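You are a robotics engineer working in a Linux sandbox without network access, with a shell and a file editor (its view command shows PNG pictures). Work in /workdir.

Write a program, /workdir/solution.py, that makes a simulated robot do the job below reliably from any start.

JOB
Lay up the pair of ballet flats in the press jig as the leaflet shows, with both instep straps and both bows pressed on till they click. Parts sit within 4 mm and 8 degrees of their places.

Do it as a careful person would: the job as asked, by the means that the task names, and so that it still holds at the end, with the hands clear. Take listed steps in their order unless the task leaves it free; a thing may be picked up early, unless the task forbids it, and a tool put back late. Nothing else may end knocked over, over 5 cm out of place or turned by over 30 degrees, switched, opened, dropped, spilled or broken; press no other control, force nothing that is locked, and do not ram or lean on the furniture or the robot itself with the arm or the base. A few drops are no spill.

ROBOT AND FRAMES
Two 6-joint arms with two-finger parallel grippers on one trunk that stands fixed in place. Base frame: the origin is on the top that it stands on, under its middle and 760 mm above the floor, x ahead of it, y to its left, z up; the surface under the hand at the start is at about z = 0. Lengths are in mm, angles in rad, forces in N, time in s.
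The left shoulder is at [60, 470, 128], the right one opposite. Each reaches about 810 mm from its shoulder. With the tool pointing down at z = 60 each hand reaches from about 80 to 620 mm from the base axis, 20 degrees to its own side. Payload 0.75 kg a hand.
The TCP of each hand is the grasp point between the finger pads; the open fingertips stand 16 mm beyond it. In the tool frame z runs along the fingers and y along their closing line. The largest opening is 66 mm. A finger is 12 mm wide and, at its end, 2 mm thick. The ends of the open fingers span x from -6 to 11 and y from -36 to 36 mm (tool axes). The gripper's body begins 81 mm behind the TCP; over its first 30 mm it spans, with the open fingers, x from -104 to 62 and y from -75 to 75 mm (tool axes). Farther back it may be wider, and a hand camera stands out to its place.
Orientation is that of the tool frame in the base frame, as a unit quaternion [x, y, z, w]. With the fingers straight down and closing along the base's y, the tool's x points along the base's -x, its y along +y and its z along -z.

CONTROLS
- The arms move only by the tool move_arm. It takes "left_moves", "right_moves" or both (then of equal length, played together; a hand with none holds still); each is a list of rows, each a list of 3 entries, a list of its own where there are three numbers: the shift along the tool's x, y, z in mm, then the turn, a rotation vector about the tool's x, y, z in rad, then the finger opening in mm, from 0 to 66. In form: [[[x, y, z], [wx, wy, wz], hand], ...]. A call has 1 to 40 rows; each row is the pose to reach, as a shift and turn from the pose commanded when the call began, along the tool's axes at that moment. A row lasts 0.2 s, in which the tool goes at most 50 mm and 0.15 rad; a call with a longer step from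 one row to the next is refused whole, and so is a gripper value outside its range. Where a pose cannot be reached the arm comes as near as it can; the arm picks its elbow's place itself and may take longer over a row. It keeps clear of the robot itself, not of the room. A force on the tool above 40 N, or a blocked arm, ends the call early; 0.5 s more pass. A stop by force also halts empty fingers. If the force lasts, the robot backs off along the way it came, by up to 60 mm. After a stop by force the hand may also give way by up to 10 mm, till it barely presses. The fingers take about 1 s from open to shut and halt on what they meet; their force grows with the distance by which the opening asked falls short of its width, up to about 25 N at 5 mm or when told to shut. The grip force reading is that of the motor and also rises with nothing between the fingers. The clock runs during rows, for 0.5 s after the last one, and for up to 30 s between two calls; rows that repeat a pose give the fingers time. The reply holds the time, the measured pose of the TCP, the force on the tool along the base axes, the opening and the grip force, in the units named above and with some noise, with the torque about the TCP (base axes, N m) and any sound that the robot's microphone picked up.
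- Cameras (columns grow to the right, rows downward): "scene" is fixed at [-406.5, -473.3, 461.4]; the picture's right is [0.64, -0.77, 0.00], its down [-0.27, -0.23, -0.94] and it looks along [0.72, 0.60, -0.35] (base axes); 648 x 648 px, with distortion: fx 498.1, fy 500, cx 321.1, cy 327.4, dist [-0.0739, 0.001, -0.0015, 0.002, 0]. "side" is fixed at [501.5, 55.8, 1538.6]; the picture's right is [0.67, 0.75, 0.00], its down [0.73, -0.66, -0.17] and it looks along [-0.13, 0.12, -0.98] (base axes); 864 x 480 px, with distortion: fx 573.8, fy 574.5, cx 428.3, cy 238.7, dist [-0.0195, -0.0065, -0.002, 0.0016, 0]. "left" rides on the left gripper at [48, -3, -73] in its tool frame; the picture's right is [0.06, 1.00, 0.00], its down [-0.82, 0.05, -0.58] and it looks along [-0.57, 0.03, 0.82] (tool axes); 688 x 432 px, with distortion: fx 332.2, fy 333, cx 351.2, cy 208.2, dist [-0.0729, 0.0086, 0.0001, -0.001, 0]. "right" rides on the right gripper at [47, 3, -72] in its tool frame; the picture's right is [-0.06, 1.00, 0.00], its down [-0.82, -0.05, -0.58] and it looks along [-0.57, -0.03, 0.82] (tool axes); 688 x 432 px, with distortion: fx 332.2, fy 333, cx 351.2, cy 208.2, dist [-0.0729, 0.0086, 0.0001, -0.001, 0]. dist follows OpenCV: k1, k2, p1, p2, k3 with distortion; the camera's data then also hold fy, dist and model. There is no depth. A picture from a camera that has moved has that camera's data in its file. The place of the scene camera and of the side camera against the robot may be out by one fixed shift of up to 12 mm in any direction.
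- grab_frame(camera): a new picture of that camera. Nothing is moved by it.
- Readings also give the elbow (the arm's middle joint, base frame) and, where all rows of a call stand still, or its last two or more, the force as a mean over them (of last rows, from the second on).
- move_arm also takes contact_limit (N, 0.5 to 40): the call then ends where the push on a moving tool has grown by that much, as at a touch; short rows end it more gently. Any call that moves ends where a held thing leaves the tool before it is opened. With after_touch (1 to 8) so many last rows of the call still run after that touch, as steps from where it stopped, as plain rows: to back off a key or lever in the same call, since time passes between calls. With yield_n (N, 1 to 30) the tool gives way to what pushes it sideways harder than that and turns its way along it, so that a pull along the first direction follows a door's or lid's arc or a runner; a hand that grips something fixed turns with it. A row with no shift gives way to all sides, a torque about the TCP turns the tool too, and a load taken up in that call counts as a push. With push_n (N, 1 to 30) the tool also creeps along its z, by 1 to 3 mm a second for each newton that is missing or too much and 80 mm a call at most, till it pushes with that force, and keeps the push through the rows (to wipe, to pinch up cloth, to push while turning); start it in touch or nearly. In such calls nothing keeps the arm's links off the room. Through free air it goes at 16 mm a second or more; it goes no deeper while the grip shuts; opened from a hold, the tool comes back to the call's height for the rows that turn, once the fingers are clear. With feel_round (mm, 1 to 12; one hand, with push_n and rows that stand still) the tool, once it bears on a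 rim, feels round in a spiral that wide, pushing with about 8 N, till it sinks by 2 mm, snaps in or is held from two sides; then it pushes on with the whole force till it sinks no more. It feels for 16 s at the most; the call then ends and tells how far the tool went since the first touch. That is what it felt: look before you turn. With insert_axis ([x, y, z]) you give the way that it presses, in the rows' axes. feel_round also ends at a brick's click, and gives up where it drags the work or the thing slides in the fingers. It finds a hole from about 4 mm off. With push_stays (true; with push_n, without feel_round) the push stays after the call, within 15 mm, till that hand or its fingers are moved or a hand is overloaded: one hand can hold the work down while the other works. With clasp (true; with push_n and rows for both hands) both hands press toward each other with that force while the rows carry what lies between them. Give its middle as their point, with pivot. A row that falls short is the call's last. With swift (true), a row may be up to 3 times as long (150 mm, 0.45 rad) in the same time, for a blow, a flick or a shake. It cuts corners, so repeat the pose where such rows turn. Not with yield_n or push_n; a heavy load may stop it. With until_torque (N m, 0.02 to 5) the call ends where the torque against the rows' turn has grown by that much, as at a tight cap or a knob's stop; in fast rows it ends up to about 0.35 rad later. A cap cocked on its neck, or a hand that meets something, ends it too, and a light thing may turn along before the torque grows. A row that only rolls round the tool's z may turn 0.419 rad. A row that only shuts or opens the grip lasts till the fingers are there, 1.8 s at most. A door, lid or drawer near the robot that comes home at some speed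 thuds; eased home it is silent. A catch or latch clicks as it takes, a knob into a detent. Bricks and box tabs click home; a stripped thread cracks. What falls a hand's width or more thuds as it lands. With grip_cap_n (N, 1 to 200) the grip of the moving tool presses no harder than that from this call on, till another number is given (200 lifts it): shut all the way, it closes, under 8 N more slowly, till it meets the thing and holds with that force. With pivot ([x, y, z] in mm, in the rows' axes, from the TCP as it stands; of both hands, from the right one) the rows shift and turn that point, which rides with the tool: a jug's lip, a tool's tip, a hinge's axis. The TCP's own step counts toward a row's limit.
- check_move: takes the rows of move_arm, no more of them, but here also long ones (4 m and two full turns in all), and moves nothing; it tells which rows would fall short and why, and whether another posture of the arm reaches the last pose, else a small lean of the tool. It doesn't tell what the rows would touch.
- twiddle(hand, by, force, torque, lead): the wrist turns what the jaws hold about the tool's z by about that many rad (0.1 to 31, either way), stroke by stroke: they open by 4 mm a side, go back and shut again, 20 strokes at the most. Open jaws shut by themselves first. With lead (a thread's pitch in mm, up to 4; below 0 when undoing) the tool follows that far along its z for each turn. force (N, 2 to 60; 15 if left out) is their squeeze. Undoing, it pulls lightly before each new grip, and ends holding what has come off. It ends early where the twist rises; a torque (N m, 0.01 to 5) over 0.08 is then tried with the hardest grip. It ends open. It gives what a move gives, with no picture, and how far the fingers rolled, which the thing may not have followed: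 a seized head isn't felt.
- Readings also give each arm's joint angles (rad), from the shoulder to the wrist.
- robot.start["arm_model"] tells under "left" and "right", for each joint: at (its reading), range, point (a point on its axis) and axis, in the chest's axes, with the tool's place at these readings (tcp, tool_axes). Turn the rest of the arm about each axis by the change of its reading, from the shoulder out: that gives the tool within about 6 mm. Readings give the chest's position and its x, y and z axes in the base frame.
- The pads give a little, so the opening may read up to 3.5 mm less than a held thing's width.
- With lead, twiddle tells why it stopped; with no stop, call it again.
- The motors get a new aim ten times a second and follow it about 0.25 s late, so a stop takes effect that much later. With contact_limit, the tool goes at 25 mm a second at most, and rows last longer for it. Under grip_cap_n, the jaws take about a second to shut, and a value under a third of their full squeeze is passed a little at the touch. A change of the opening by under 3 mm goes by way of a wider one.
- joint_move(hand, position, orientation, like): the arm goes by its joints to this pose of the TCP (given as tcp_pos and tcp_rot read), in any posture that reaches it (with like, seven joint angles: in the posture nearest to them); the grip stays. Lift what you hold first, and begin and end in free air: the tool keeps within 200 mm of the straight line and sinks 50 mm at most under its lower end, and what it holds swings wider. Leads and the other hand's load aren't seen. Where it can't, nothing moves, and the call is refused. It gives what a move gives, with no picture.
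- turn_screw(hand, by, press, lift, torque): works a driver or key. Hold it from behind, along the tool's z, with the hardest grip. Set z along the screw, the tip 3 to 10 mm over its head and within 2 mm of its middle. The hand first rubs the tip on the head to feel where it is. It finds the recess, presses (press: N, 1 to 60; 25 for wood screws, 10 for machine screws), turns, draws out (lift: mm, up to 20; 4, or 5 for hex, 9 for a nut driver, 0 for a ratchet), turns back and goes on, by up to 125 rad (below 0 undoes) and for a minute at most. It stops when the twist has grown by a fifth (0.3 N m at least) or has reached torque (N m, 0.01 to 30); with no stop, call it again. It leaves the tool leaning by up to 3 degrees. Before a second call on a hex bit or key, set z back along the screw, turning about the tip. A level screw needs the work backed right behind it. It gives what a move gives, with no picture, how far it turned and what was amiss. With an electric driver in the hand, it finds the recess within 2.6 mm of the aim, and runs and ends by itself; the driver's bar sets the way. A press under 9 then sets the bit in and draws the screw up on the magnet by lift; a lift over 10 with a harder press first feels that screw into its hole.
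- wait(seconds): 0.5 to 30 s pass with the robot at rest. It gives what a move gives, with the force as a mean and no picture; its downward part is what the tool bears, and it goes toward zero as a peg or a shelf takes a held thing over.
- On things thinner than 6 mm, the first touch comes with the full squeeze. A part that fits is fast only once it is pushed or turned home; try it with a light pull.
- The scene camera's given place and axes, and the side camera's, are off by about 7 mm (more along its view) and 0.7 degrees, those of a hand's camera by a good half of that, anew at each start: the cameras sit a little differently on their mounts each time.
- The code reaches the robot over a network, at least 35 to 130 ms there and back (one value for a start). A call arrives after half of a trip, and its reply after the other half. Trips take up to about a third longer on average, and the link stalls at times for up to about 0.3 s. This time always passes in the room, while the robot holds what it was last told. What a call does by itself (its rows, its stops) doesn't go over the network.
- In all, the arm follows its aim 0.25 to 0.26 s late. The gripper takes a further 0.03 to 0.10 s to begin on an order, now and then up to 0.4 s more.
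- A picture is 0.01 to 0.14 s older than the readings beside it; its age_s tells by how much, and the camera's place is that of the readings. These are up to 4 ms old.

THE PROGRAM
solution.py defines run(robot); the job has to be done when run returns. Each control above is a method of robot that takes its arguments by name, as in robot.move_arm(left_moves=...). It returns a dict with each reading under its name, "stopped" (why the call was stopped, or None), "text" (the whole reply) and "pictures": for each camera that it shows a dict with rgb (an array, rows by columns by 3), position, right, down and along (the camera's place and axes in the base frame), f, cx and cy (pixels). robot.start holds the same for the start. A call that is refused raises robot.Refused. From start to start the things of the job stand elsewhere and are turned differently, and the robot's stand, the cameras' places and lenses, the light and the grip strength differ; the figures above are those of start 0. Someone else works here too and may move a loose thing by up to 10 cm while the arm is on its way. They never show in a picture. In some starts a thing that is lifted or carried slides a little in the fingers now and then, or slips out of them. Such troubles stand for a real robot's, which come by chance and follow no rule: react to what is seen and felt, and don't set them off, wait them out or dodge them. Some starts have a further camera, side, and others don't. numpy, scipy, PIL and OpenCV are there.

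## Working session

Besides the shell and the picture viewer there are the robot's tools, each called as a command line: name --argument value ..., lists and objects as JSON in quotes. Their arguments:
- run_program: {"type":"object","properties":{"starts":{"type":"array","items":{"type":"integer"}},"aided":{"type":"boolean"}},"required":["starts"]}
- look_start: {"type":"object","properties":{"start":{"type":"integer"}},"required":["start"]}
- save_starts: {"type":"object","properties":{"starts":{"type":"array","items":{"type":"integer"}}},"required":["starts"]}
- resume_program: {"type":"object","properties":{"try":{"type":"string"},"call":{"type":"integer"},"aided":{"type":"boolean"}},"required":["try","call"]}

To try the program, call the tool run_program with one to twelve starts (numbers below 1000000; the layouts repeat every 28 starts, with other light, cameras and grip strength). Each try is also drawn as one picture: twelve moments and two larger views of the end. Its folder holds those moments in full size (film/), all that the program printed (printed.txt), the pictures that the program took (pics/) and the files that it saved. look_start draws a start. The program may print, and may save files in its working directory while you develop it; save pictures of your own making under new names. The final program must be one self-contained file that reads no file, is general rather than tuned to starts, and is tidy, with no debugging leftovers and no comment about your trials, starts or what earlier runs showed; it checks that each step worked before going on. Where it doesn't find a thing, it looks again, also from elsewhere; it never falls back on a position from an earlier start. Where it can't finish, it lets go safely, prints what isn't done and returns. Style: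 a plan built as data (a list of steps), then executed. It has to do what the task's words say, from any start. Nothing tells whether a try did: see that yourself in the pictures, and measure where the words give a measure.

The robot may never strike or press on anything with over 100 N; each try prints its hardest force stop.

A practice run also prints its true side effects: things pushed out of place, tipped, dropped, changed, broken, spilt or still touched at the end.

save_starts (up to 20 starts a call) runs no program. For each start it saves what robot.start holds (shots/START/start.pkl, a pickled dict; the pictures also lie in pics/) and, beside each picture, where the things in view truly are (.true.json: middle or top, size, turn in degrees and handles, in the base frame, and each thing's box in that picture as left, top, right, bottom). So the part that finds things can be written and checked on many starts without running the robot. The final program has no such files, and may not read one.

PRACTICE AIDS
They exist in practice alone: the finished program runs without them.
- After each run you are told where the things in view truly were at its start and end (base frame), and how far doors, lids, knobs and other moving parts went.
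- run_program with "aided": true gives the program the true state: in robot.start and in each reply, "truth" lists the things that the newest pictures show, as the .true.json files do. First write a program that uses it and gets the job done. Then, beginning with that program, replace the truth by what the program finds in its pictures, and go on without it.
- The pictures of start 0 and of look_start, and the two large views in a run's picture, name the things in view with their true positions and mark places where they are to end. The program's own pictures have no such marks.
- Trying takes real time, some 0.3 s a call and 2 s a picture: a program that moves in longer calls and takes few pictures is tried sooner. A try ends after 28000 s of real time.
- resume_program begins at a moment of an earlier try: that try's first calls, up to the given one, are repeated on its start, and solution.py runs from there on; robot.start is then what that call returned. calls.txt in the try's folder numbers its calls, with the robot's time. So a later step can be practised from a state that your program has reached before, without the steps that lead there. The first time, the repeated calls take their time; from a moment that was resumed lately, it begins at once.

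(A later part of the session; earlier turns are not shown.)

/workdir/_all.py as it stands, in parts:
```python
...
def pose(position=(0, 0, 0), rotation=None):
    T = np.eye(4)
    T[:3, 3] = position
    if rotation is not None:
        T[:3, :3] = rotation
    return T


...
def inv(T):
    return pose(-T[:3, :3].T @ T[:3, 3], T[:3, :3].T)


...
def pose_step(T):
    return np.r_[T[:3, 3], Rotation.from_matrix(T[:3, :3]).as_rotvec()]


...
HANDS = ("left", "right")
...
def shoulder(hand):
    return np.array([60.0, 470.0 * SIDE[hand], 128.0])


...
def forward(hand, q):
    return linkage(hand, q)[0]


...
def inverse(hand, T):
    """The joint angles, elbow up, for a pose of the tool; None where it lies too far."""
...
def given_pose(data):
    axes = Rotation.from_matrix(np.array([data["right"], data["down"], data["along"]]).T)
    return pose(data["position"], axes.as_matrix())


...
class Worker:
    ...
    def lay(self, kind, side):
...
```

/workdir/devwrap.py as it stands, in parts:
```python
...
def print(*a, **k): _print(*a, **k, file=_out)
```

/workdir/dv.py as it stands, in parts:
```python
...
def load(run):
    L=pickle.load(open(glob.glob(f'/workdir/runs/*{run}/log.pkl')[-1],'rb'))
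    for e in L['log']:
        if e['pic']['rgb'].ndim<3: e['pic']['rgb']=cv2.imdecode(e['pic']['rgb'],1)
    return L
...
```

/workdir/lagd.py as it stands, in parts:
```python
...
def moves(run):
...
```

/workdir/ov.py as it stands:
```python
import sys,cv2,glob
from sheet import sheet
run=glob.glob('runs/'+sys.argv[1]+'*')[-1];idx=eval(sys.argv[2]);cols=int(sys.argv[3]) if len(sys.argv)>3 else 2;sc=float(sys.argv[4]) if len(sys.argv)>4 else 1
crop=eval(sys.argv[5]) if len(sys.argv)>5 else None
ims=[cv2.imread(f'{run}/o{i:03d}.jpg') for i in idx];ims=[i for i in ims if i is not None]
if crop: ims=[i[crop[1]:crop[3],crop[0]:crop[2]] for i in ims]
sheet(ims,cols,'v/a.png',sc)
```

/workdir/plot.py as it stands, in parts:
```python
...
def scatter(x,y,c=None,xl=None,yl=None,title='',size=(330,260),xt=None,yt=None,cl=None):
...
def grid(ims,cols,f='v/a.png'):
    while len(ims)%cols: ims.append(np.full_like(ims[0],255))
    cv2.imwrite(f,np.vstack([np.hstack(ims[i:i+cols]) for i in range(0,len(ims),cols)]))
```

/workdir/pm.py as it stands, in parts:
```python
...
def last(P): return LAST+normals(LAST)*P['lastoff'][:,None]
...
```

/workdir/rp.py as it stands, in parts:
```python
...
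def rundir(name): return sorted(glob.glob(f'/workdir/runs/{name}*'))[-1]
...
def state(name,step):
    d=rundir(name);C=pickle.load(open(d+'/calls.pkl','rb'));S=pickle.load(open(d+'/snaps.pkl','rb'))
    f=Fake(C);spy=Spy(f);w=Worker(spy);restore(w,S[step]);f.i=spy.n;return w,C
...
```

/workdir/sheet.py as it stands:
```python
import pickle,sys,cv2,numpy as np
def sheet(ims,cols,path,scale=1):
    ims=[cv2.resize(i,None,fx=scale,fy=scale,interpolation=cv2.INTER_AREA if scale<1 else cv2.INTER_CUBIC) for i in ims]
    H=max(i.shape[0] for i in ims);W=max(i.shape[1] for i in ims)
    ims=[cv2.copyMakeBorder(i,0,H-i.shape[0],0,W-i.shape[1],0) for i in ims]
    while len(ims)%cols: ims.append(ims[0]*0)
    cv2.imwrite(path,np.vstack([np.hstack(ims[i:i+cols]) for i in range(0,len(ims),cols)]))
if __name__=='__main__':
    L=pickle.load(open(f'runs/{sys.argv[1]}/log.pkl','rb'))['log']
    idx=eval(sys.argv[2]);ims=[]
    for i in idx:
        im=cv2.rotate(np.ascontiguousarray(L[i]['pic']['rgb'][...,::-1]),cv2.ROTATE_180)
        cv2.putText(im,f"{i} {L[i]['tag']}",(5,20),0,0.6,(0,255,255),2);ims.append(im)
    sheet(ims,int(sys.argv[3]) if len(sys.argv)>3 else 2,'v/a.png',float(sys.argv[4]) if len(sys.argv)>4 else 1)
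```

View /workdir/v/a.png

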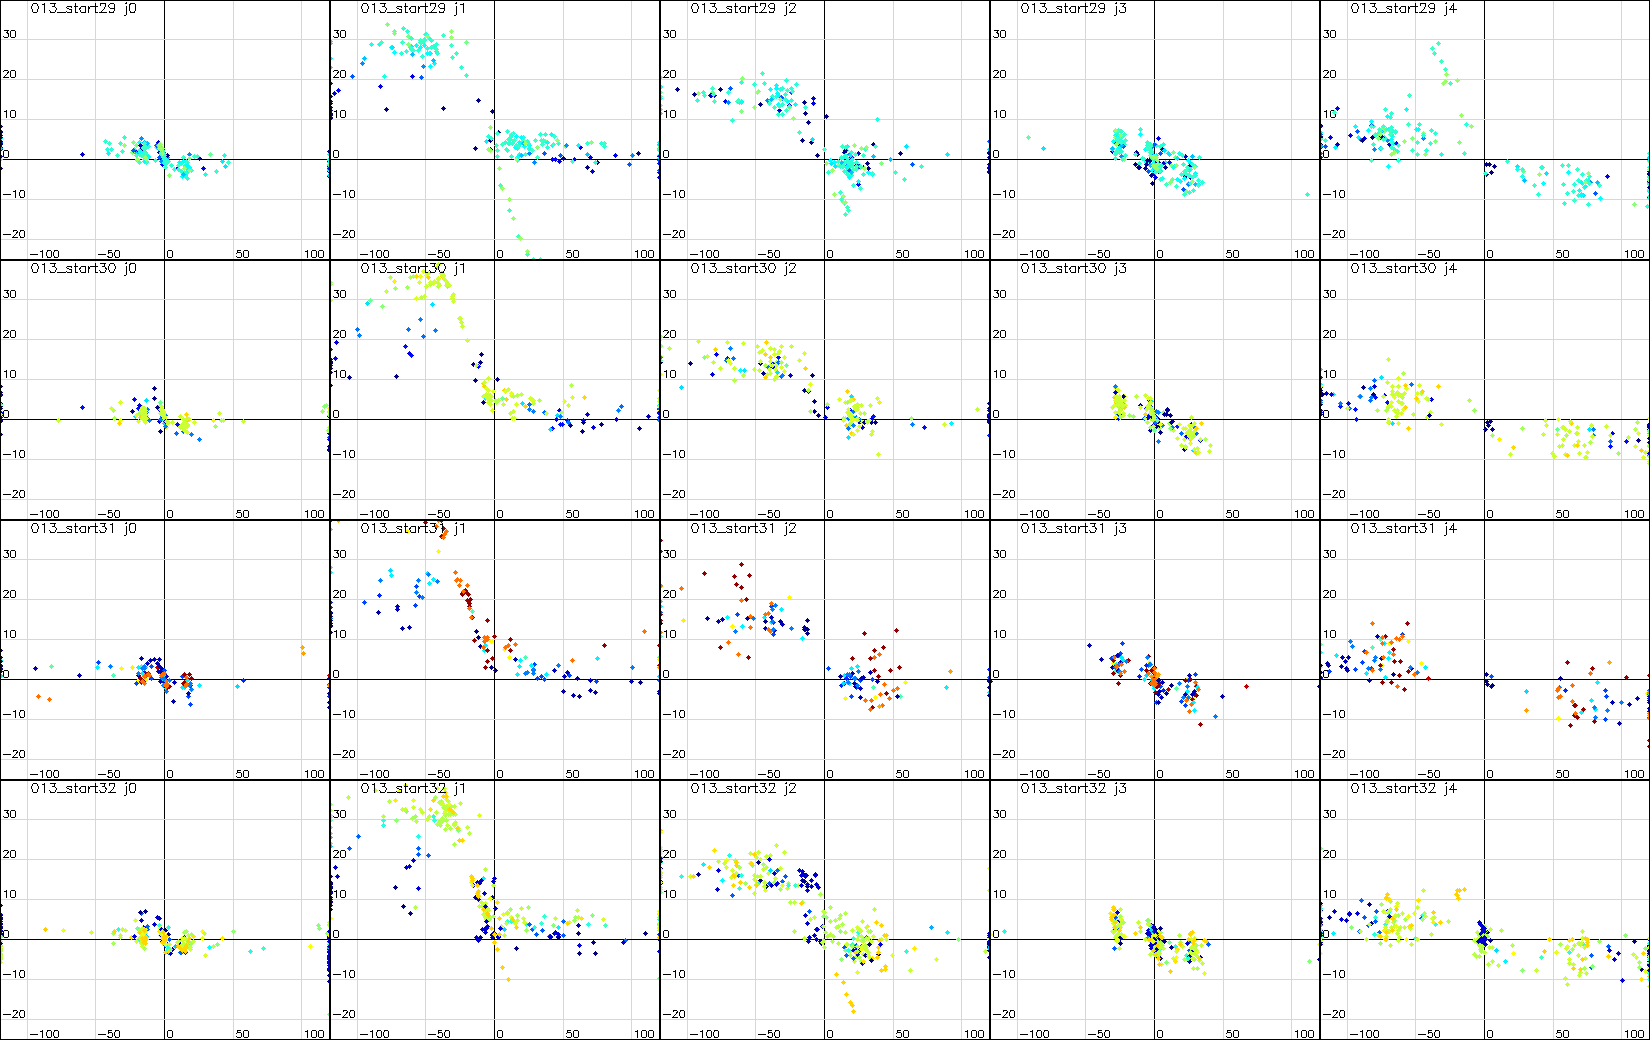

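```bash
cd /workdir; cat > t.py <<'E'
from lagd import *
from plot import *
runs=['013_start29','013_start30','013_start31','013_start32']
ims=[]
for run in runs[::3]:
  for h in HANDS:
    M=[m for m in moves(run) if m['h']==h and m['c0'] is not None and m['F']<8]
    for j in (0,1,2,3,4,5):
        d=np.array([m['c'][j]-m['q0'][j] for m in M]);l=np.array([m['q'][j]-m['c'][j] for m in M]);q=np.array([m['q'][j] for m in M])
        ok=(np.abs(d)>0.012)&((d>0)|(j not in (1,)))
        ims.append(scatter(q[ok]*1000,l[ok]*1000,np.sign(d[ok]),(np.median(q)*1000-150,np.median(q)*1000+150),(-15,25),f'{run[-2:]} {h} j{j}',yt=range(-10,41,10),cl=(-1.3,1.3),size=(300,220)))
grid(ims,6)
M=[m for run in runs for m in moves(run) if m['c0'] is not None and m['F']<8]
r=np.array([np.linalg.norm(forward(m['h'],m['c'])[:2,3]-shoulder(m['h'])[:2]) for m in M])
for j in range(6):
    d=np.array([m['c'][j]-m['q0'][j] for m in M]);l=np.array([m['q'][j]-m['c'][j] for m in M]);mv=np.array([m['q'][j]-m['q0'][j] for m in M])
    for s in (1,-1):
        ok=(mv*s>0.008)&(np.abs(d)<.2);A=np.c_[np.ones(ok.sum()),r[ok]/1000];k=np.linalg.lstsq(A,l[ok]*1000,rcond=None)[0]
        print(j,s,ok.sum(),k,'mean',l[ok].mean()*1000,'sd',(l[ok]*1000-A@k).std())
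print('dt',np.percentile([m['dt'] for m in M],[5,25,50,75,95]))
L=np.array([m['later']-m['q'] for m in M if m['later'] is not None])*1000;print(L.mean(0),L.std(0))
E
python3 t.py
```

```text
0 1 310 [-3.55  6.02] mean -0.7941189404401386 sd 1.9613640272288224
0 -1 438 [ 4.5  -7.33] mean 1.2629030781744597 sd 1.7396556437165942
1 1 473 [-4.1  20.53] mean 3.7710126364140337 sd 3.718603322681873
1 -1 334 [-1.19 71.93] mean 25.913027453232694 sd 3.3203960672658672
2 1 618 [-0.95  1.15] mean -0.4588764251047797 sd 3.868487954388948
2 -1 541 [12.04  8.39] mean 15.613542932993697 sd 4.135928442400242
3 1 407 [-2.87 -0.67] mean -3.161462710459521 sd 2.7825234080936045
3 -1 374 [1.47 5.04] mean 3.6730327450159717 sd 2.6777982570167658
4 1 492 [-5.11 -0.16] mean -5.184344796990879 sd 3.5522076344253404
4 -1 648 [4.92 0.59] mean 5.172011058124345 sd 3.5719843654101466
5 1 360 [-1.76 -2.04] mean -2.653876232367556 sd 3.870244989382595
5 -1 464 [1.1 3.9] mean 2.771271826529933 sd 3.435558234540577
dt [0.8 0.9 1.  1.4 2.3]
[-0.11  0.62  1.99 -1.01 -2.1  -0.48] [0.63 1.35 2.56 1.62 2.43 1.79]
```

View /workdir/v/a.png

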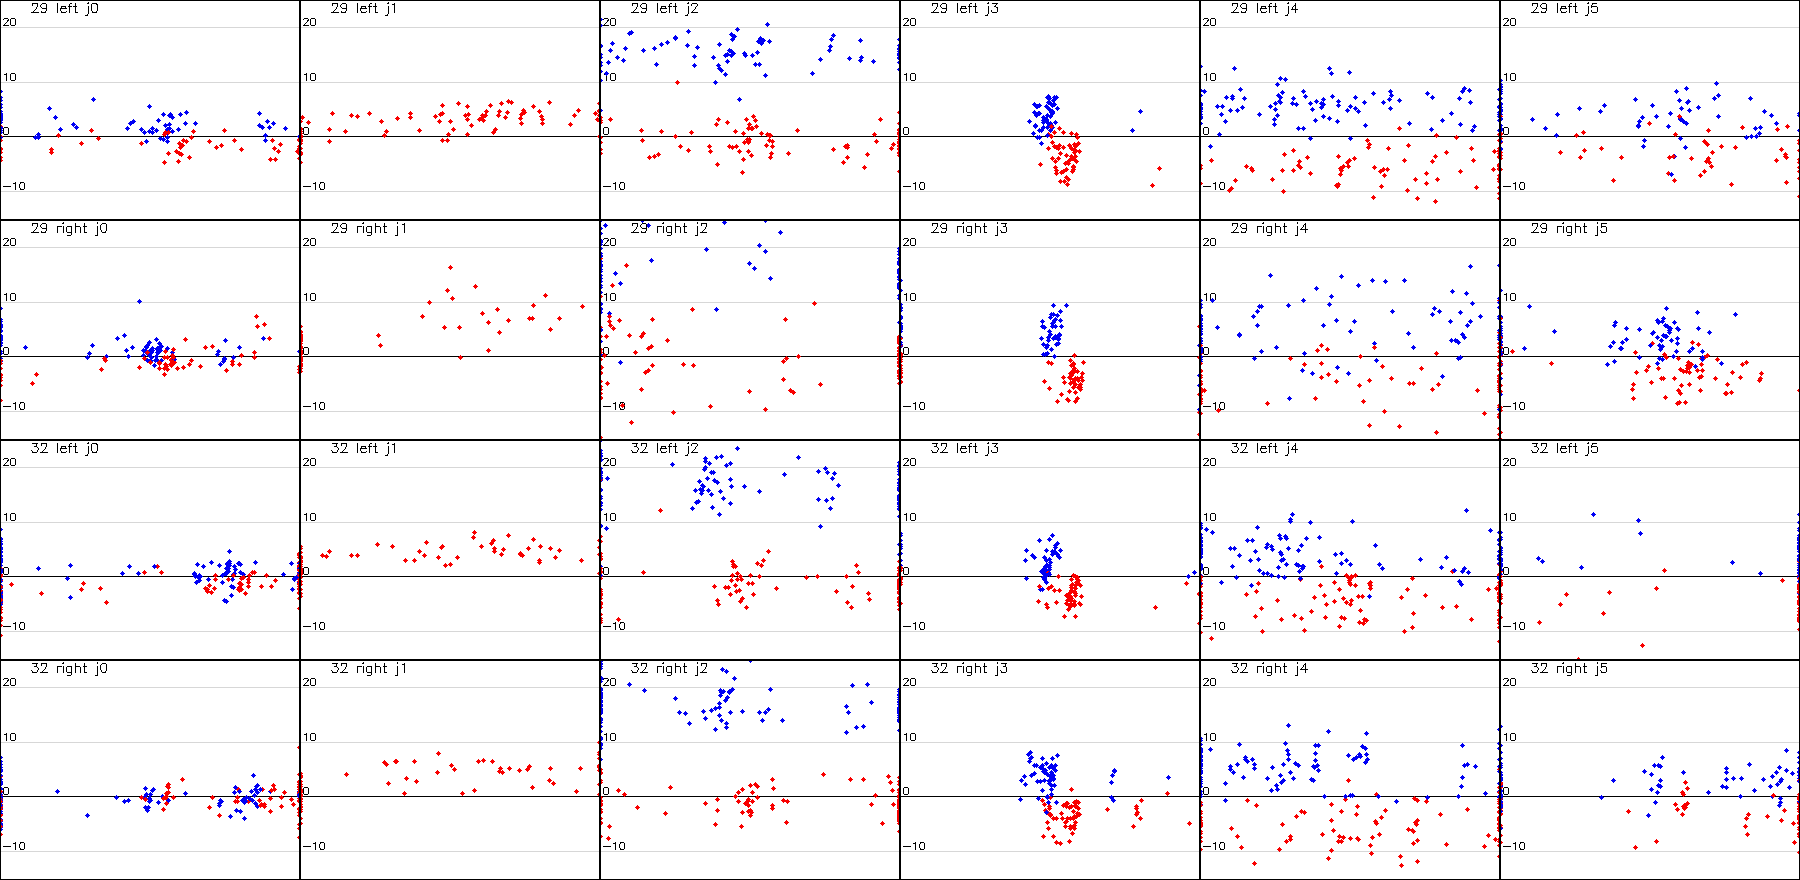

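```bash
cd /workdir; cat > t.py <<'E'
from rp import *
C=pickle.load(open(rundir('013_start29')+'/calls.pkl','rb'))
np.set_printoptions(precision=4,suppress=True,linewidth=200)
rows=[e for e in C['log'][560:640] if not isinstance(e[2],str) and 'right_tcp_pos' in e[2]]
h='right'
def qof(r,h): return inverse(h,pose(r[h+'_tcp_pos'],Rotation.from_quat(r[h+'_tcp_rot']).as_matrix()))
print([k for k in rows[0][2]])
for e in rows[30:36]: print(e[0],e[2][h+'_tcp_pos'],e[2][h+'_tcp_rot'],e[2][h+'_joint angles'])
Q=np.array([qof(e[2],h) for e in rows]);J=np.array([np.delete(e[2][h+'_joint angles'],2) for e in rows]);P=np.array([e[2][h+'_tcp_pos'] for e in rows])
print(np.diff(Q,axis=0)[20:].std(0)*707,np.diff(J,axis=0)[20:].std(0)*707,np.diff(P,axis=0)[20:].std(0)*.707)
h='left'
Q=np.array([qof(e[2],h) for e in rows]);J=np.array([np.delete(e[2][h+'_joint angles'],2) for e in rows]);print((Q-J).mean(0)*1000,(Q-J).std(0)*1000)
F=np.array([pose_step(inv(forward(h,j))@pose(e[2][h+'_tcp_pos'],Rotation.from_quat(e[2][h+'_tcp_rot']).as_matrix())) for j,e in zip(J,rows)]);print(F.mean(0),F.std(0))
# picture pose against readings
gm=inv(pose(C['start'][h+'_tcp_pos'],Rotation.from_quat(C['start'][h+'_tcp_rot']).as_matrix()))@given_pose(C['start']['pictures'][h])
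D=[];E=[]
for a,b in zip(C['log'][:-1],C['log'][1:]):
    if b[0]=='grab_frame' and a[0]=='wait' and b[1]['camera']==h:
        q=inverse(h,given_pose(b[2]['pictures'][h])@inv(gm));D.append(q-qof(a[2],h));E.append(q-np.delete(a[2][h+'_joint angles'],2));last=b
print(np.mean(D,0)*1000,np.std(D,0)*1000);print(np.mean(E,0)*1000,np.std(E,0)*1000);print({k:v for k,v in last[2]['pictures'][h].items() if k!='rgb'},[k for k in last[2]])
E
python3 t.py
```

```text
['stopped', 'text', 'clock', 'left_tcp_pos', 'left_tcp_rot', 'left_wrist_force', 'left_moment', 'left_gripper_width', 'left_gripper_force', 'left_joint angles', 'left_elbow', 'right_tcp_pos', 'right_tcp_rot', 'right_wrist_force', 'right_moment', 'right_gripper_width', 'right_gripper_force', 'right_joint angles', 'right_elbow', 'chest position', 'chest axes', 'truth', 'pictures']
wait [269.5, -472.6, 298.1] [-0.008, 1.0, 0.01, 0.011] [-0.033, -0.478, 0.0, 1.792, 0.023, 1.805, -0.045]
move_arm [269.4, -472.6, 298.1] [-0.008, 1.0, 0.01, 0.012] [-0.033, -0.478, 0.0, 1.792, 0.023, 1.805, -0.045]
joint_move [269.4, -472.6, 298.1] [-0.008, 1.0, 0.01, 0.012] [-0.035, -0.478, 0.0, 1.792, 0.023, 1.805, -0.045]
move_arm [269.4, -472.6, 298.1] [-0.008, 1.0, 0.01, 0.012] [-0.035, -0.478, 0.0, 1.792, 0.023, 1.805, -0.045]
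joint_move [269.4, -472.6, 298.2] [-0.008, 1.0, 0.01, 0.012] [-0.035, -0.478, 0.0, 1.792, 0.023, 1.805, -0.045]
joint_move [269.4, -472.6, 298.2] [-0.008, 1.0, 0.01, 0.012] [-0.035, -0.478, 0.0, 1.792, 0.023, 1.805, -0.045]
[0.0713 0.1809 0.1536 0.0085 0.1912 0.2237] [0.2084 0.2914 0.     0.     0.     0.    ] [0.0283 0.0146 0.024 ]
[-0.0669  0.0322 -0.0082 -0.3681 -0.0936  0.8385] [0.6227 0.8118 0.8844 1.1586 1.2836 1.2953]
[-0.0917  0.0411  0.0143 -0.0002 -0.0006 -0.0007] [0.2335 0.2349 0.2979 0.0012 0.0011 0.0011]
[ 0.3875 -0.2075 -0.0877 -0.7388  0.5511  0.2513] [1.3372 1.2674 1.778  0.7639 1.1732 1.6614]
[ 0.2211 -0.2555  0.0605 -0.5364  0.0287  1.2869] [1.254  1.3756 1.8234 0.8365 0.8944 1.1174]
{'position': array([321.9, 140.6, 159.9]), 'right': array([-0.0489,  0.9981,  0.0388]), 'down': array([0.7768, 0.0136, 0.6296]), 'along': array([ 0.6278,  0.0609, -0.7759]), 'f': 332.2, 'cx': 351.2, 'cy': 208.2, 'fy': 333.0, 'dist': array([-0.0729,  0.0086,  0.0001, -0.001 ,  0.    ]), 'model': 'radial', 'age_s': 0.025} ['stopped', 'text', 'taken', 'truth', 'pictures']
```

```bash
cd /workdir; cat > t.py <<'E'
from rp import *
C=pickle.load(open(rundir('013_start29')+'/calls.pkl','rb'))
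np.set_printoptions(precision=2,suppress=True,linewidth=200)
h='left'
def R(r): return pose(r[h+'_tcp_pos'],Rotation.from_quat(r[h+'_tcp_rot']).as_matrix())
gm=inv(R(C['start']))@given_pose(C['start']['pictures'][h])
L=C['log'];n=0
for z,a,b,c in zip(L[:-3],L[1:-2],L[2:-1],L[3:]):
    if b[0]=='grab_frame' and a[0]=='wait' and b[1]['camera']==h:
        T=given_pose(b[2]['pictures'][h])@inv(gm);s=lambda A,B:pose_step(inv(A)@B)*[1,1,1,1e3,1e3,1e3]
        print(s(R(z[2]),R(a[2])),s(R(a[2]),T),round(b[2]['taken']-a[2]['clock'],2) if isinstance(b[2]['taken'],float) else b[2]['taken'],a[2]['clock']);n+=1
        if n>13:break
print(b[2]['text'])
E
python3 t.py
```

```text
[0.01 0.33 0.72 0.   0.   0.  ] [-0.17  0.63  0.05 -0.05  0.74  0.66]  74.1
[-0.06  0.19  0.51 -2.    0.01  0.08] [-0.04 -0.08 -0.45  0.43  0.16  0.24]  85.4
[0.04 0.19 0.4  0.   0.   0.  ] [-0.17  0.12 -0.17 -1.66 -0.08  0.63]  94.1
[ 0.12  0.38  0.32 -1.95 -0.04  2.05] [-0.23 -0.05 -0.33 -0.13 -0.37 -1.06]  142.1
[-0.05  0.07  0.81  0.    0.    0.  ] [-0.32 -0.15 -0.32 -0.17 -0.57  0.35]  153.1
[ 0.04  0.08  0.6   0.07 -0.03  2.  ] [ 0.05  0.18 -0.08 -1.02  0.43 -0.63]  164.8
[0.3  0.17 0.51 0.   0.   0.  ] [-0.29 -0.18 -0.09 -0.64  0.48  1.45]  215.9
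[-0.24  0.86  0.86 -5.93 -0.03  2.18] [-0.09 -0.02  0.07  0.8  -1.89  1.14]  227.9
[ 0.21 -0.02  0.4   0.    0.    0.  ] [-0.32  0.03  0.02 -0.7  -0.87  0.62]  273.4
[-0.33  0.05  0.93 -2.   -1.99  0.02] [-0.09 -0.1  -0.07  0.87 -1.13  1.36]  286.6
[0.3  0.19 0.4  0.   0.   0.  ] [-0.03 -0.02  0.15 -1.17  0.17  1.19]  341.5
[-0.19  0.37  0.43 -1.97 -2.03  0.01] [-0.1  -0.19 -0.19  0.73 -0.3   0.81]  351.7
[-0.3   0.87  0.56  0.06 -0.05  2.  ] [-0.16 -0.16 -0.07 -0.57 -0.57  0.25]  370.1
[ 0.03 -0.02  0.5   2.    0.03 -0.06] [-0.18 -0.08 -0.06 -1.68 -0.7   0.6 ]  378.7
taken
```

```bash
cd /workdir; cat > t.py <<'E'
from rp import *
w,C=state('013_start30',('upper',1))
_m=misfit
def misfit(t,T,target):
    r=_m(t,T,target)
    if sys._getframe(1).f_code.co_name=='miss': print('      miss',np.round(r,2),pose_step(inv(target)@T)*[1,1,1,1e3,1e3,1e3],'in hand',pose_step(inv(H)@t.pose)*[1,1,1,1e3,1e3,1e3])
    return r
_p=Worker.pick
def pick(s,t,hold):
    global H;H=inv(hold.tool);_p(s,t,hold)
Worker.pick=pick
try: w.lay('upper',1)
except Mishap as e: print(e)
E
python3 t.py | cut -c1-180; python3 ov.py 013_start30 "[105,106,107,109,110,111]" 2 1.2
```

```text
   pic103 c492 inspect<pick upper:0.68/136/1/1 jig:0.69/50/0/0 insole:0.98/34/0/0 sole:0.93/61/1/1 gel:0.94/18/1/1 upper:0.69/227/1/1
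   pic104 c496 pick<pick upper:0.64/119/0/0 jig:0.90/39/1/1 sole:0.91/35/0/0 insole:0.98/24/0/0 gel:0.85/19/0/0 upper:0.70/213/2/2
   pic105 c508 look_with_load<put jig:0.74/78/1/1 insole:0.92/129/2/2 sole:0.70/64/2/2 sole:0.88/83/3/3 insole:0.99/56/1/1 upper*:0.66/255/6/6
   pic106 c512 look_with_load<put jig:0.90/63/1/1 insole:0.71/74/3/3 sole:0.80/16/0/0 sole:0.74/70/3/3 upper:0.52/62/1/1 upper*:0.65/253/2/2
   pic107 c517 put<lay jig:0.90/68/1/1 insole:0.70/49/1/1 sole:0.00/0/0/0 upper:0.55/69/1/1 gel:0.47/92/4/4 upper*:0.64/254/1/1
   pic108 c522 look_with_load<put jig:0.91/66/1/1 insole:0.47/77/7/7 sole:0.78/41/1/1 sole:0.75/70/2/2 insole:0.86/20/0/0 upper*:0.64/253/1/1
   pic109 c533 put<lay jig:0.92/69/1/1 insole:0.58/48/1/1 sole:0.00/0/0/0 upper:0.59/66/1/1 gel:0.37/92/14/14 upper*:0.60/248/2/2
   pic110 c538 look_with_load<put jig:0.90/64/0/0 insole:0.48/77/8/8 sole:0.76/41/1/1 sole:0.76/71/3/3 insole:0.90/23/0/0 upper*:0.67/253/1/144
   pic111 c546 put<lay jig:0.91/70/0/0 insole:0.62/49/0/0 sole:0.00/0/0/0 upper:0.60/67/0/0 sole:0.80/48/2/2 upper*:0.61/254/7/7
laid upper 1 True (np.float64(4.256193081444645), np.float64(2.2643704717156563)) [ 2.4   1.78  0.87 -0.   -0.01 -0.01]
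```

View /workdir/v/a.png

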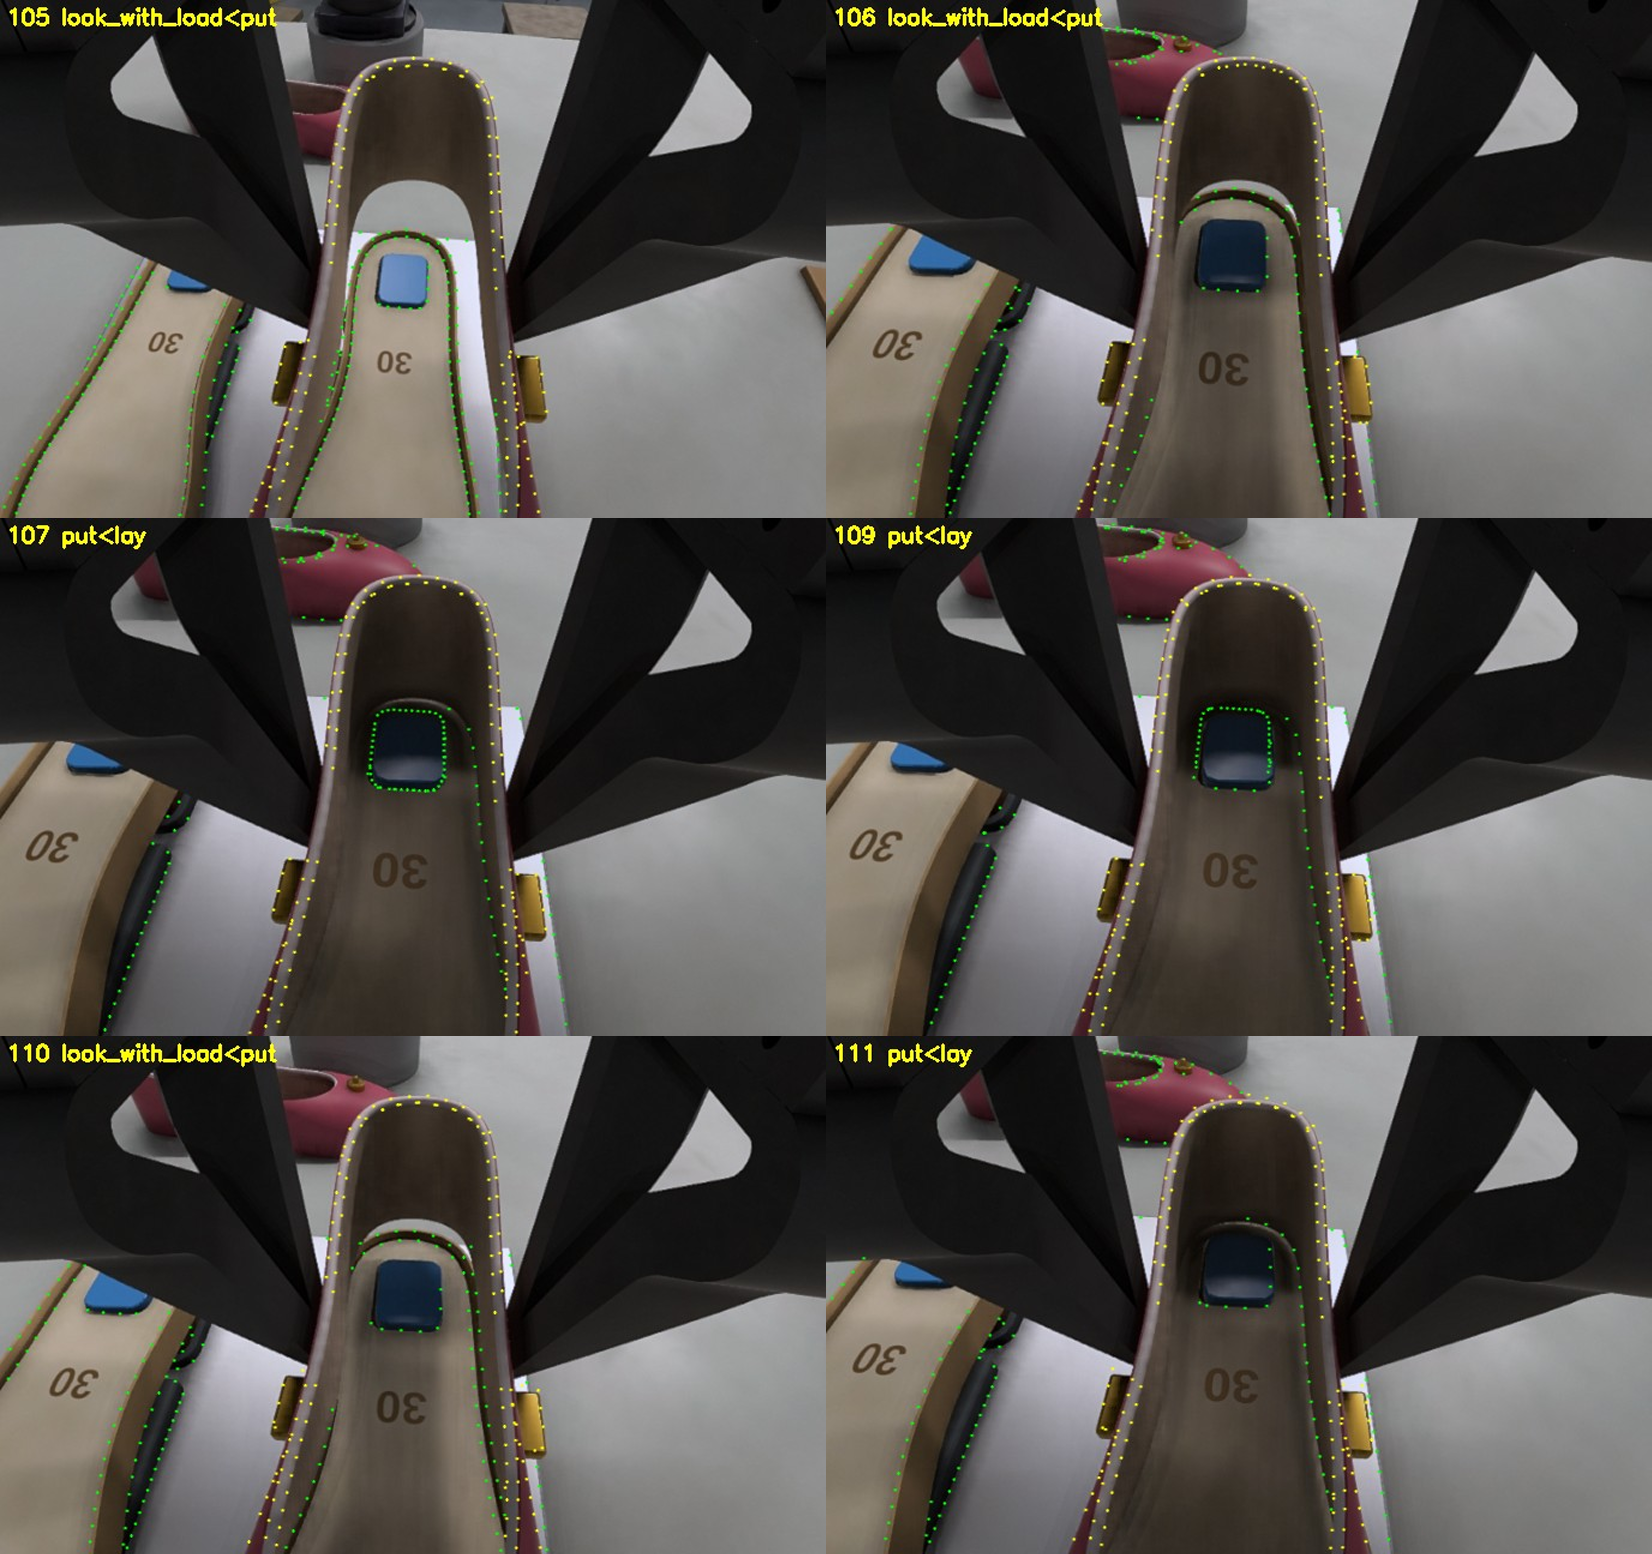

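```bash
cd /workdir; cat fitdev.py | head -120; cat > raw.py <<'E'
# raw.py run "[(pic,(x0,y0,x1,y1)),...]" cols k
import sys,pickle,glob,cv2,numpy as np
from sheet import sheet
def pics(run):
    C=pickle.load(open(sorted(glob.glob('runs/'+run+'*'))[-1]+'/calls.pkl','rb'));out={};n=0
    for e in C['log']:
        if e and e[0]=='grab_frame' and not isinstance(e[2],str): n+=1;out[n]=list(e[2]['pictures'].values())[0]['rgb']
    return out
if __name__=='__main__':
    ims=[];cache={}
    for run,n,b in eval(sys.argv[1]):
        if run not in cache: cache[run]=pics(run)
        im=cv2.imdecode(cache[run][n],1)[::-1,::-1]
        if b: im=im[b[1]:b[3],b[0]:b[2]]
        k=float(sys.argv[3])/im.shape[1]
        im=cv2.resize(((im/255.)**.65*255).astype(np.uint8),None,fx=k,fy=k,interpolation=cv2.INTER_CUBIC);cv2.putText(im,f'{run[-2:]}:{n}',(5,20),0,.6,(0,255,255),2);ims.append(im)
    H=max(i.shape[0] for i in ims);ims=[np.pad(i,((0,H-i.shape[0]),(0,0),(0,0))) for i in ims]
    sheet(ims,int(sys.argv[2]),'v/a.png',1)
E
grep -n "STEP\|pic.*inspect<pick\|pic.*put<lay" runs/013_start29/log.txt | awk '{ if ($1 ~ /STEP/) printf "\n%s %s:", $2,$3; else printf " %s", $2}'
```

```text
from pm import *
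import copy
def load(run):
    L=pickle.load(open(f'runs/{run}/log.pkl','rb'))['log']
    masks={}
    for h in('left','right'):
        ims=[e['pic']['rgb'].max(2) for e in L if e['cam']==h]
        if ims: masks[h]=cv2.dilate((np.percentile(np.array(ims),80,axis=0)<85).astype(np.uint8),np.ones((13,13)))
    bc={h:np.median([Picture(e['pic']).bench_colour for e in L if e['cam']==h],0) for h in masks}
    for e in L: e['P']=Picture(e['pic'],bc[e['cam']]); e['mask']=masks[e['cam']]; e['T']=e['P'].given_pose.copy()
    return L
def scene(truth):
    S={}
    for t in truth:
        n=t['name'];k={'low heel':'heel','steel shank':'shank','forefoot cushion':'cushion','gel heel pad':'gel','instep strap':'strap','white bow':'bow'}.get(n)
        if k is None: k=('-' if n.startswith('right') else '')+n.split()[-1]
        T=flat(t['centre'][0],t['centre'][1],t['foot_top_z'][0],np.radians(t['yaw']+90))
        if k.lstrip('-') in('sole','insole','upper'): T=T@flat(0,-2 if k[0]=='-' else 2)
        S[k+str(len(S))]=[k,T]
    return S
def draw(e,S,P,marks=None,scale=2,crop=None):
    pic=e['P'];im=cv2.resize(np.ascontiguousarray(e['pic']['rgb'][...,::-1]),None,fx=scale,fy=scale,interpolation=cv2.INTER_CUBIC)
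    Ti=inv(e['T']);m=View(pic,[(n,build(k,P),Ti@T) for n,(k,T) in S.items()]).marks(set(S),3)
    uv=(pic.pixels(m['point'])+0.5)*scale-0.5
    for u in uv: cv2.circle(im,(int(u[0]*8),int(u[1]*8)),6,(0,255,0),-1,cv2.LINE_AA,3)
    if crop is not None:
        c=pic.pixels(carry(Ti,S[crop[0]][1][:3,3]+[0,0,8]))*scale; im=cv2.getRectSubPix(im,crop[1],(float(c[0]),float(c[1])))
    return cv2.rotate(im,cv2.ROTATE_180)
def unmasked(e,m):
    uv=e['P'].pixels(m['point']).round().astype(int);k=(e['mask'][uv[:,1],uv[:,0]]==0)&(m['point'][:,2]<420)
    return {a:b[k] for a,b in m.items()}
def coarse(e,S,meshes,R=45):
    pic=e['P'];Ti=inv(e['T']);m=unmasked(e,View(pic,[(n,meshes[k],Ti@T) for n,(k,T) in S.items()]).marks(set(S)))
    if len(m['point'])<10: return
    st,off,rays,nr=edge_strength(pic,m['point'],m['tangent'],m['inner'],m['outer'],R)
    from scipy.ndimage import maximum_filter1d,gaussian_filter1d
    st=gaussian_filter1d(maximum_filter1d(st,5,axis=1),1.5,axis=1)
    _,J=misfit(pic,m['point'],rays,nr)
    rng=np.random.default_rng(0);best=np.zeros(6);sig=np.array([4,4,4,.03,.03,.03])
    for it in range(6):
        c=best+rng.normal(size=(1500,6))*sig*0.6**it;c[0]=best
        k=np.clip(np.round(c@J.T).astype(int)+R,0,2*R);sc=st[np.arange(len(J)),k].sum(1)-((c/sig)**2).sum(1)*0.1
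        best=c[sc.argmax()]
    e['T']=inv(step_pose(best)@Ti)
def adjust(L,S,P,free,reach,freeobj=(),prior=None,csig=(30,0.1),damp=None,verbose=True):
    meshes={k:build(k,P) for k,_ in S.values()}
    keys=[(k,i) for k in free for i in range(P[k].size) if not (isinstance(free,dict) and free[k] is not None and i not in free[k])]
    dV={}
    for j,(k,i) in enumerate(keys):
        Q=copy.deepcopy(P);Q[k].flat[i]+=0.05
        for kind in meshes:
            if kind[0]=='-' and kind[1:] in meshes: continue
            if not DEP[kind.lstrip('-')]&{k}: continue
            for mi,(a,b) in enumerate(zip(meshes[kind],build(kind,Q))):
                d=(b.points-a.points)/0.05
                if np.abs(d).max()>1e-6:
                    dV.setdefault(id(a),[]).append((j,d))
                    if '-'+kind in meshes: dV.setdefault(id(meshes['-'+kind][mi]),[]).append((j,d*[1,-1,1]))
    names=list(S);n0=len(keys);n1=n0+3*len(names);N=n1+6*len(L);H=np.zeros((N,N));g=np.zeros(N);stats={}
    for ii,e in enumerate(L):
        pic=e['P'];Ti=inv(e['T']);v=View(pic,[(n,meshes[k],Ti@T) for n,(k,T) in S.items()]);m=unmasked(e,v.marks(set(S),4))
        sl=slice(n1+6*ii,n1+6*ii+6)
        W=np.diag(1/np.repeat(csig,3)**2.);r0=pose_step(Ti@e.get('T0',pic.given_pose));H[sl,sl]+=W;g[sl]+=W@r0
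        if len(m['point'])==0: continue
        rays,nr,w=find_edges(pic,m['point'],m['tangent'],m['inner'],m['outer'],reach)
        off,Jc=misfit(pic,m['point'],rays,nr);w=w/(1+(off/max(0.7,reach/4))**2)
        J=np.zeros((len(off),n1+6));J[:,n1:]=Jc
        for p in np.unique(m['source'][:,0]).astype(int):
            k=m['source'][:,0]==p;name,mesh,_=v.pieces[p];Tco=Ti@S[name][1]
            o=names.index(name);J[k,n0+3*o:n0+3*o+3]=(Jc[k]@adjoint(Tco))[:,[0,1,5]]
            ed=mesh.edges[m['source'][k,1].astype(int)];sh=m['source'][k,2:3];pull=Jc[k,:3]@Tco[:3,:3]
            for j,d in dV.get(id(mesh),[]): J[k,j]=((d[ed[:,0]]*(1-sh)+d[ed[:,1]]*sh)*pull).sum(1)
            stats.setdefault((S[name][0].lstrip('-'),mesh.material),[]).append(np.c_[off[k],w[k]])
        idx=np.r_[np.arange(n1),np.arange(sl.start,sl.stop)]
        H[np.ix_(idx,idx)]+=J.T@(J*w[:,None]);g[idx]+=J.T@(w*off)
        e['n']=w.sum();e['info']=Jc.T@(Jc*w[:,None])
    for j,(k,i) in enumerate(keys):
        H[j,j]+=0.1+0.3;g[j]+=0.1*(P[k].flat[i]-P0[k].flat[i])
    for k,lam in (('top',3.),('mid',1.),('lastoff',1.)):
        if k in free:
            base=[j for j,(kk,_) in enumerate(keys) if kk==k];c=P[k].size//22
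            Dm=np.kron(np.roll(np.eye(22),1,0)+np.roll(np.eye(22),-1,0)-2*np.eye(22),np.eye(c));A=lam*Dm.T@Dm
            H[np.ix_(base,base)]+=A;g[base]+=A@P[k].ravel()
    for o,n in enumerate(names):
        sl=slice(n0+3*o,n0+3*o+3);s=np.array([20,20,.2]) if n in freeobj else np.array([.06,.3 if S[n][0].lstrip('-') in('sole','insole','upper') else .06,.001])
        W=np.diag(1/s**2);H[sl,sl]+=W;g[sl]+=W@pose_step(inv(prior[n][1])@S[n][1])[[0,1,5]]
    x=-np.linalg.solve(H,g)
    for j,(k,i) in enumerate(keys): P[k].flat[i]+=x[j]
    for o,n in enumerate(names): a=x[n0+3*o:n0+3*o+3];S[n][1]=S[n][1]@flat(a[0],a[1],0,a[2])
    for ii,e in enumerate(L): e['T']=inv(step_pose(x[n1+6*ii:n1+6*ii+6])@inv(e['T']))
    if verbose:
        print(reach,' '.join(f"{k[0]}/{k[1]}:{np.median(np.abs(a[a[:,1]>0,0])) if (a[:,1]>0).any() else 9:.2f}({a[:,1].mean():.2f})" for k,a in ((k,np.vstack(a)) for k,a in stats.items())))
DEP=dict(jig={'plate','pad','rim'},heel={'heel'},sole={'lastoff','sole','holes','slot','bed'},insole={'lastoff','insole'},shank={'shank'},cushion={'cushion'},gel={'gel'},tray={'tray'},strap={'strap','stud'},bow={'wing','knot'},upper={'lastoff','top','mid','ledge','button','piping','upscale'})

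heel 1: pic21 pic25 pic27
heel -1: pic29 pic33
sole 1: pic35 pic39 pic41
sole -1: pic43 pic47
shank 1: pic49 pic53
shank -1: pic55 pic59
cushion 1: pic61 pic65
cushion -1: pic67 pic71
insole 1: pic73 pic77 pic79 pic81
insole -1: pic83 pic87
gel 1: pic89 pic93
gel -1: pic95 pic99
upper 1: pic101 pic105
upper -1: pic107 pic111
strap 1: pic113 pic117 pic121 pic125
strap -1: pic127 pic131
bow 1: pic133 pic137
bow -1: pic139 pic143 pic145 pic147
```

```bash
cd /workdir; python3 raw.py "[('013_start29',n,b) for n,b in [(101,(170,60,520,432)),(103,(170,60,520,432)),(105,(170,60,520,432)),(106,(170,60,520,432)),(136,(380,200,688,432)),(116,(420,200,688,432))]]" 3 620
```

```text
(no output)
```

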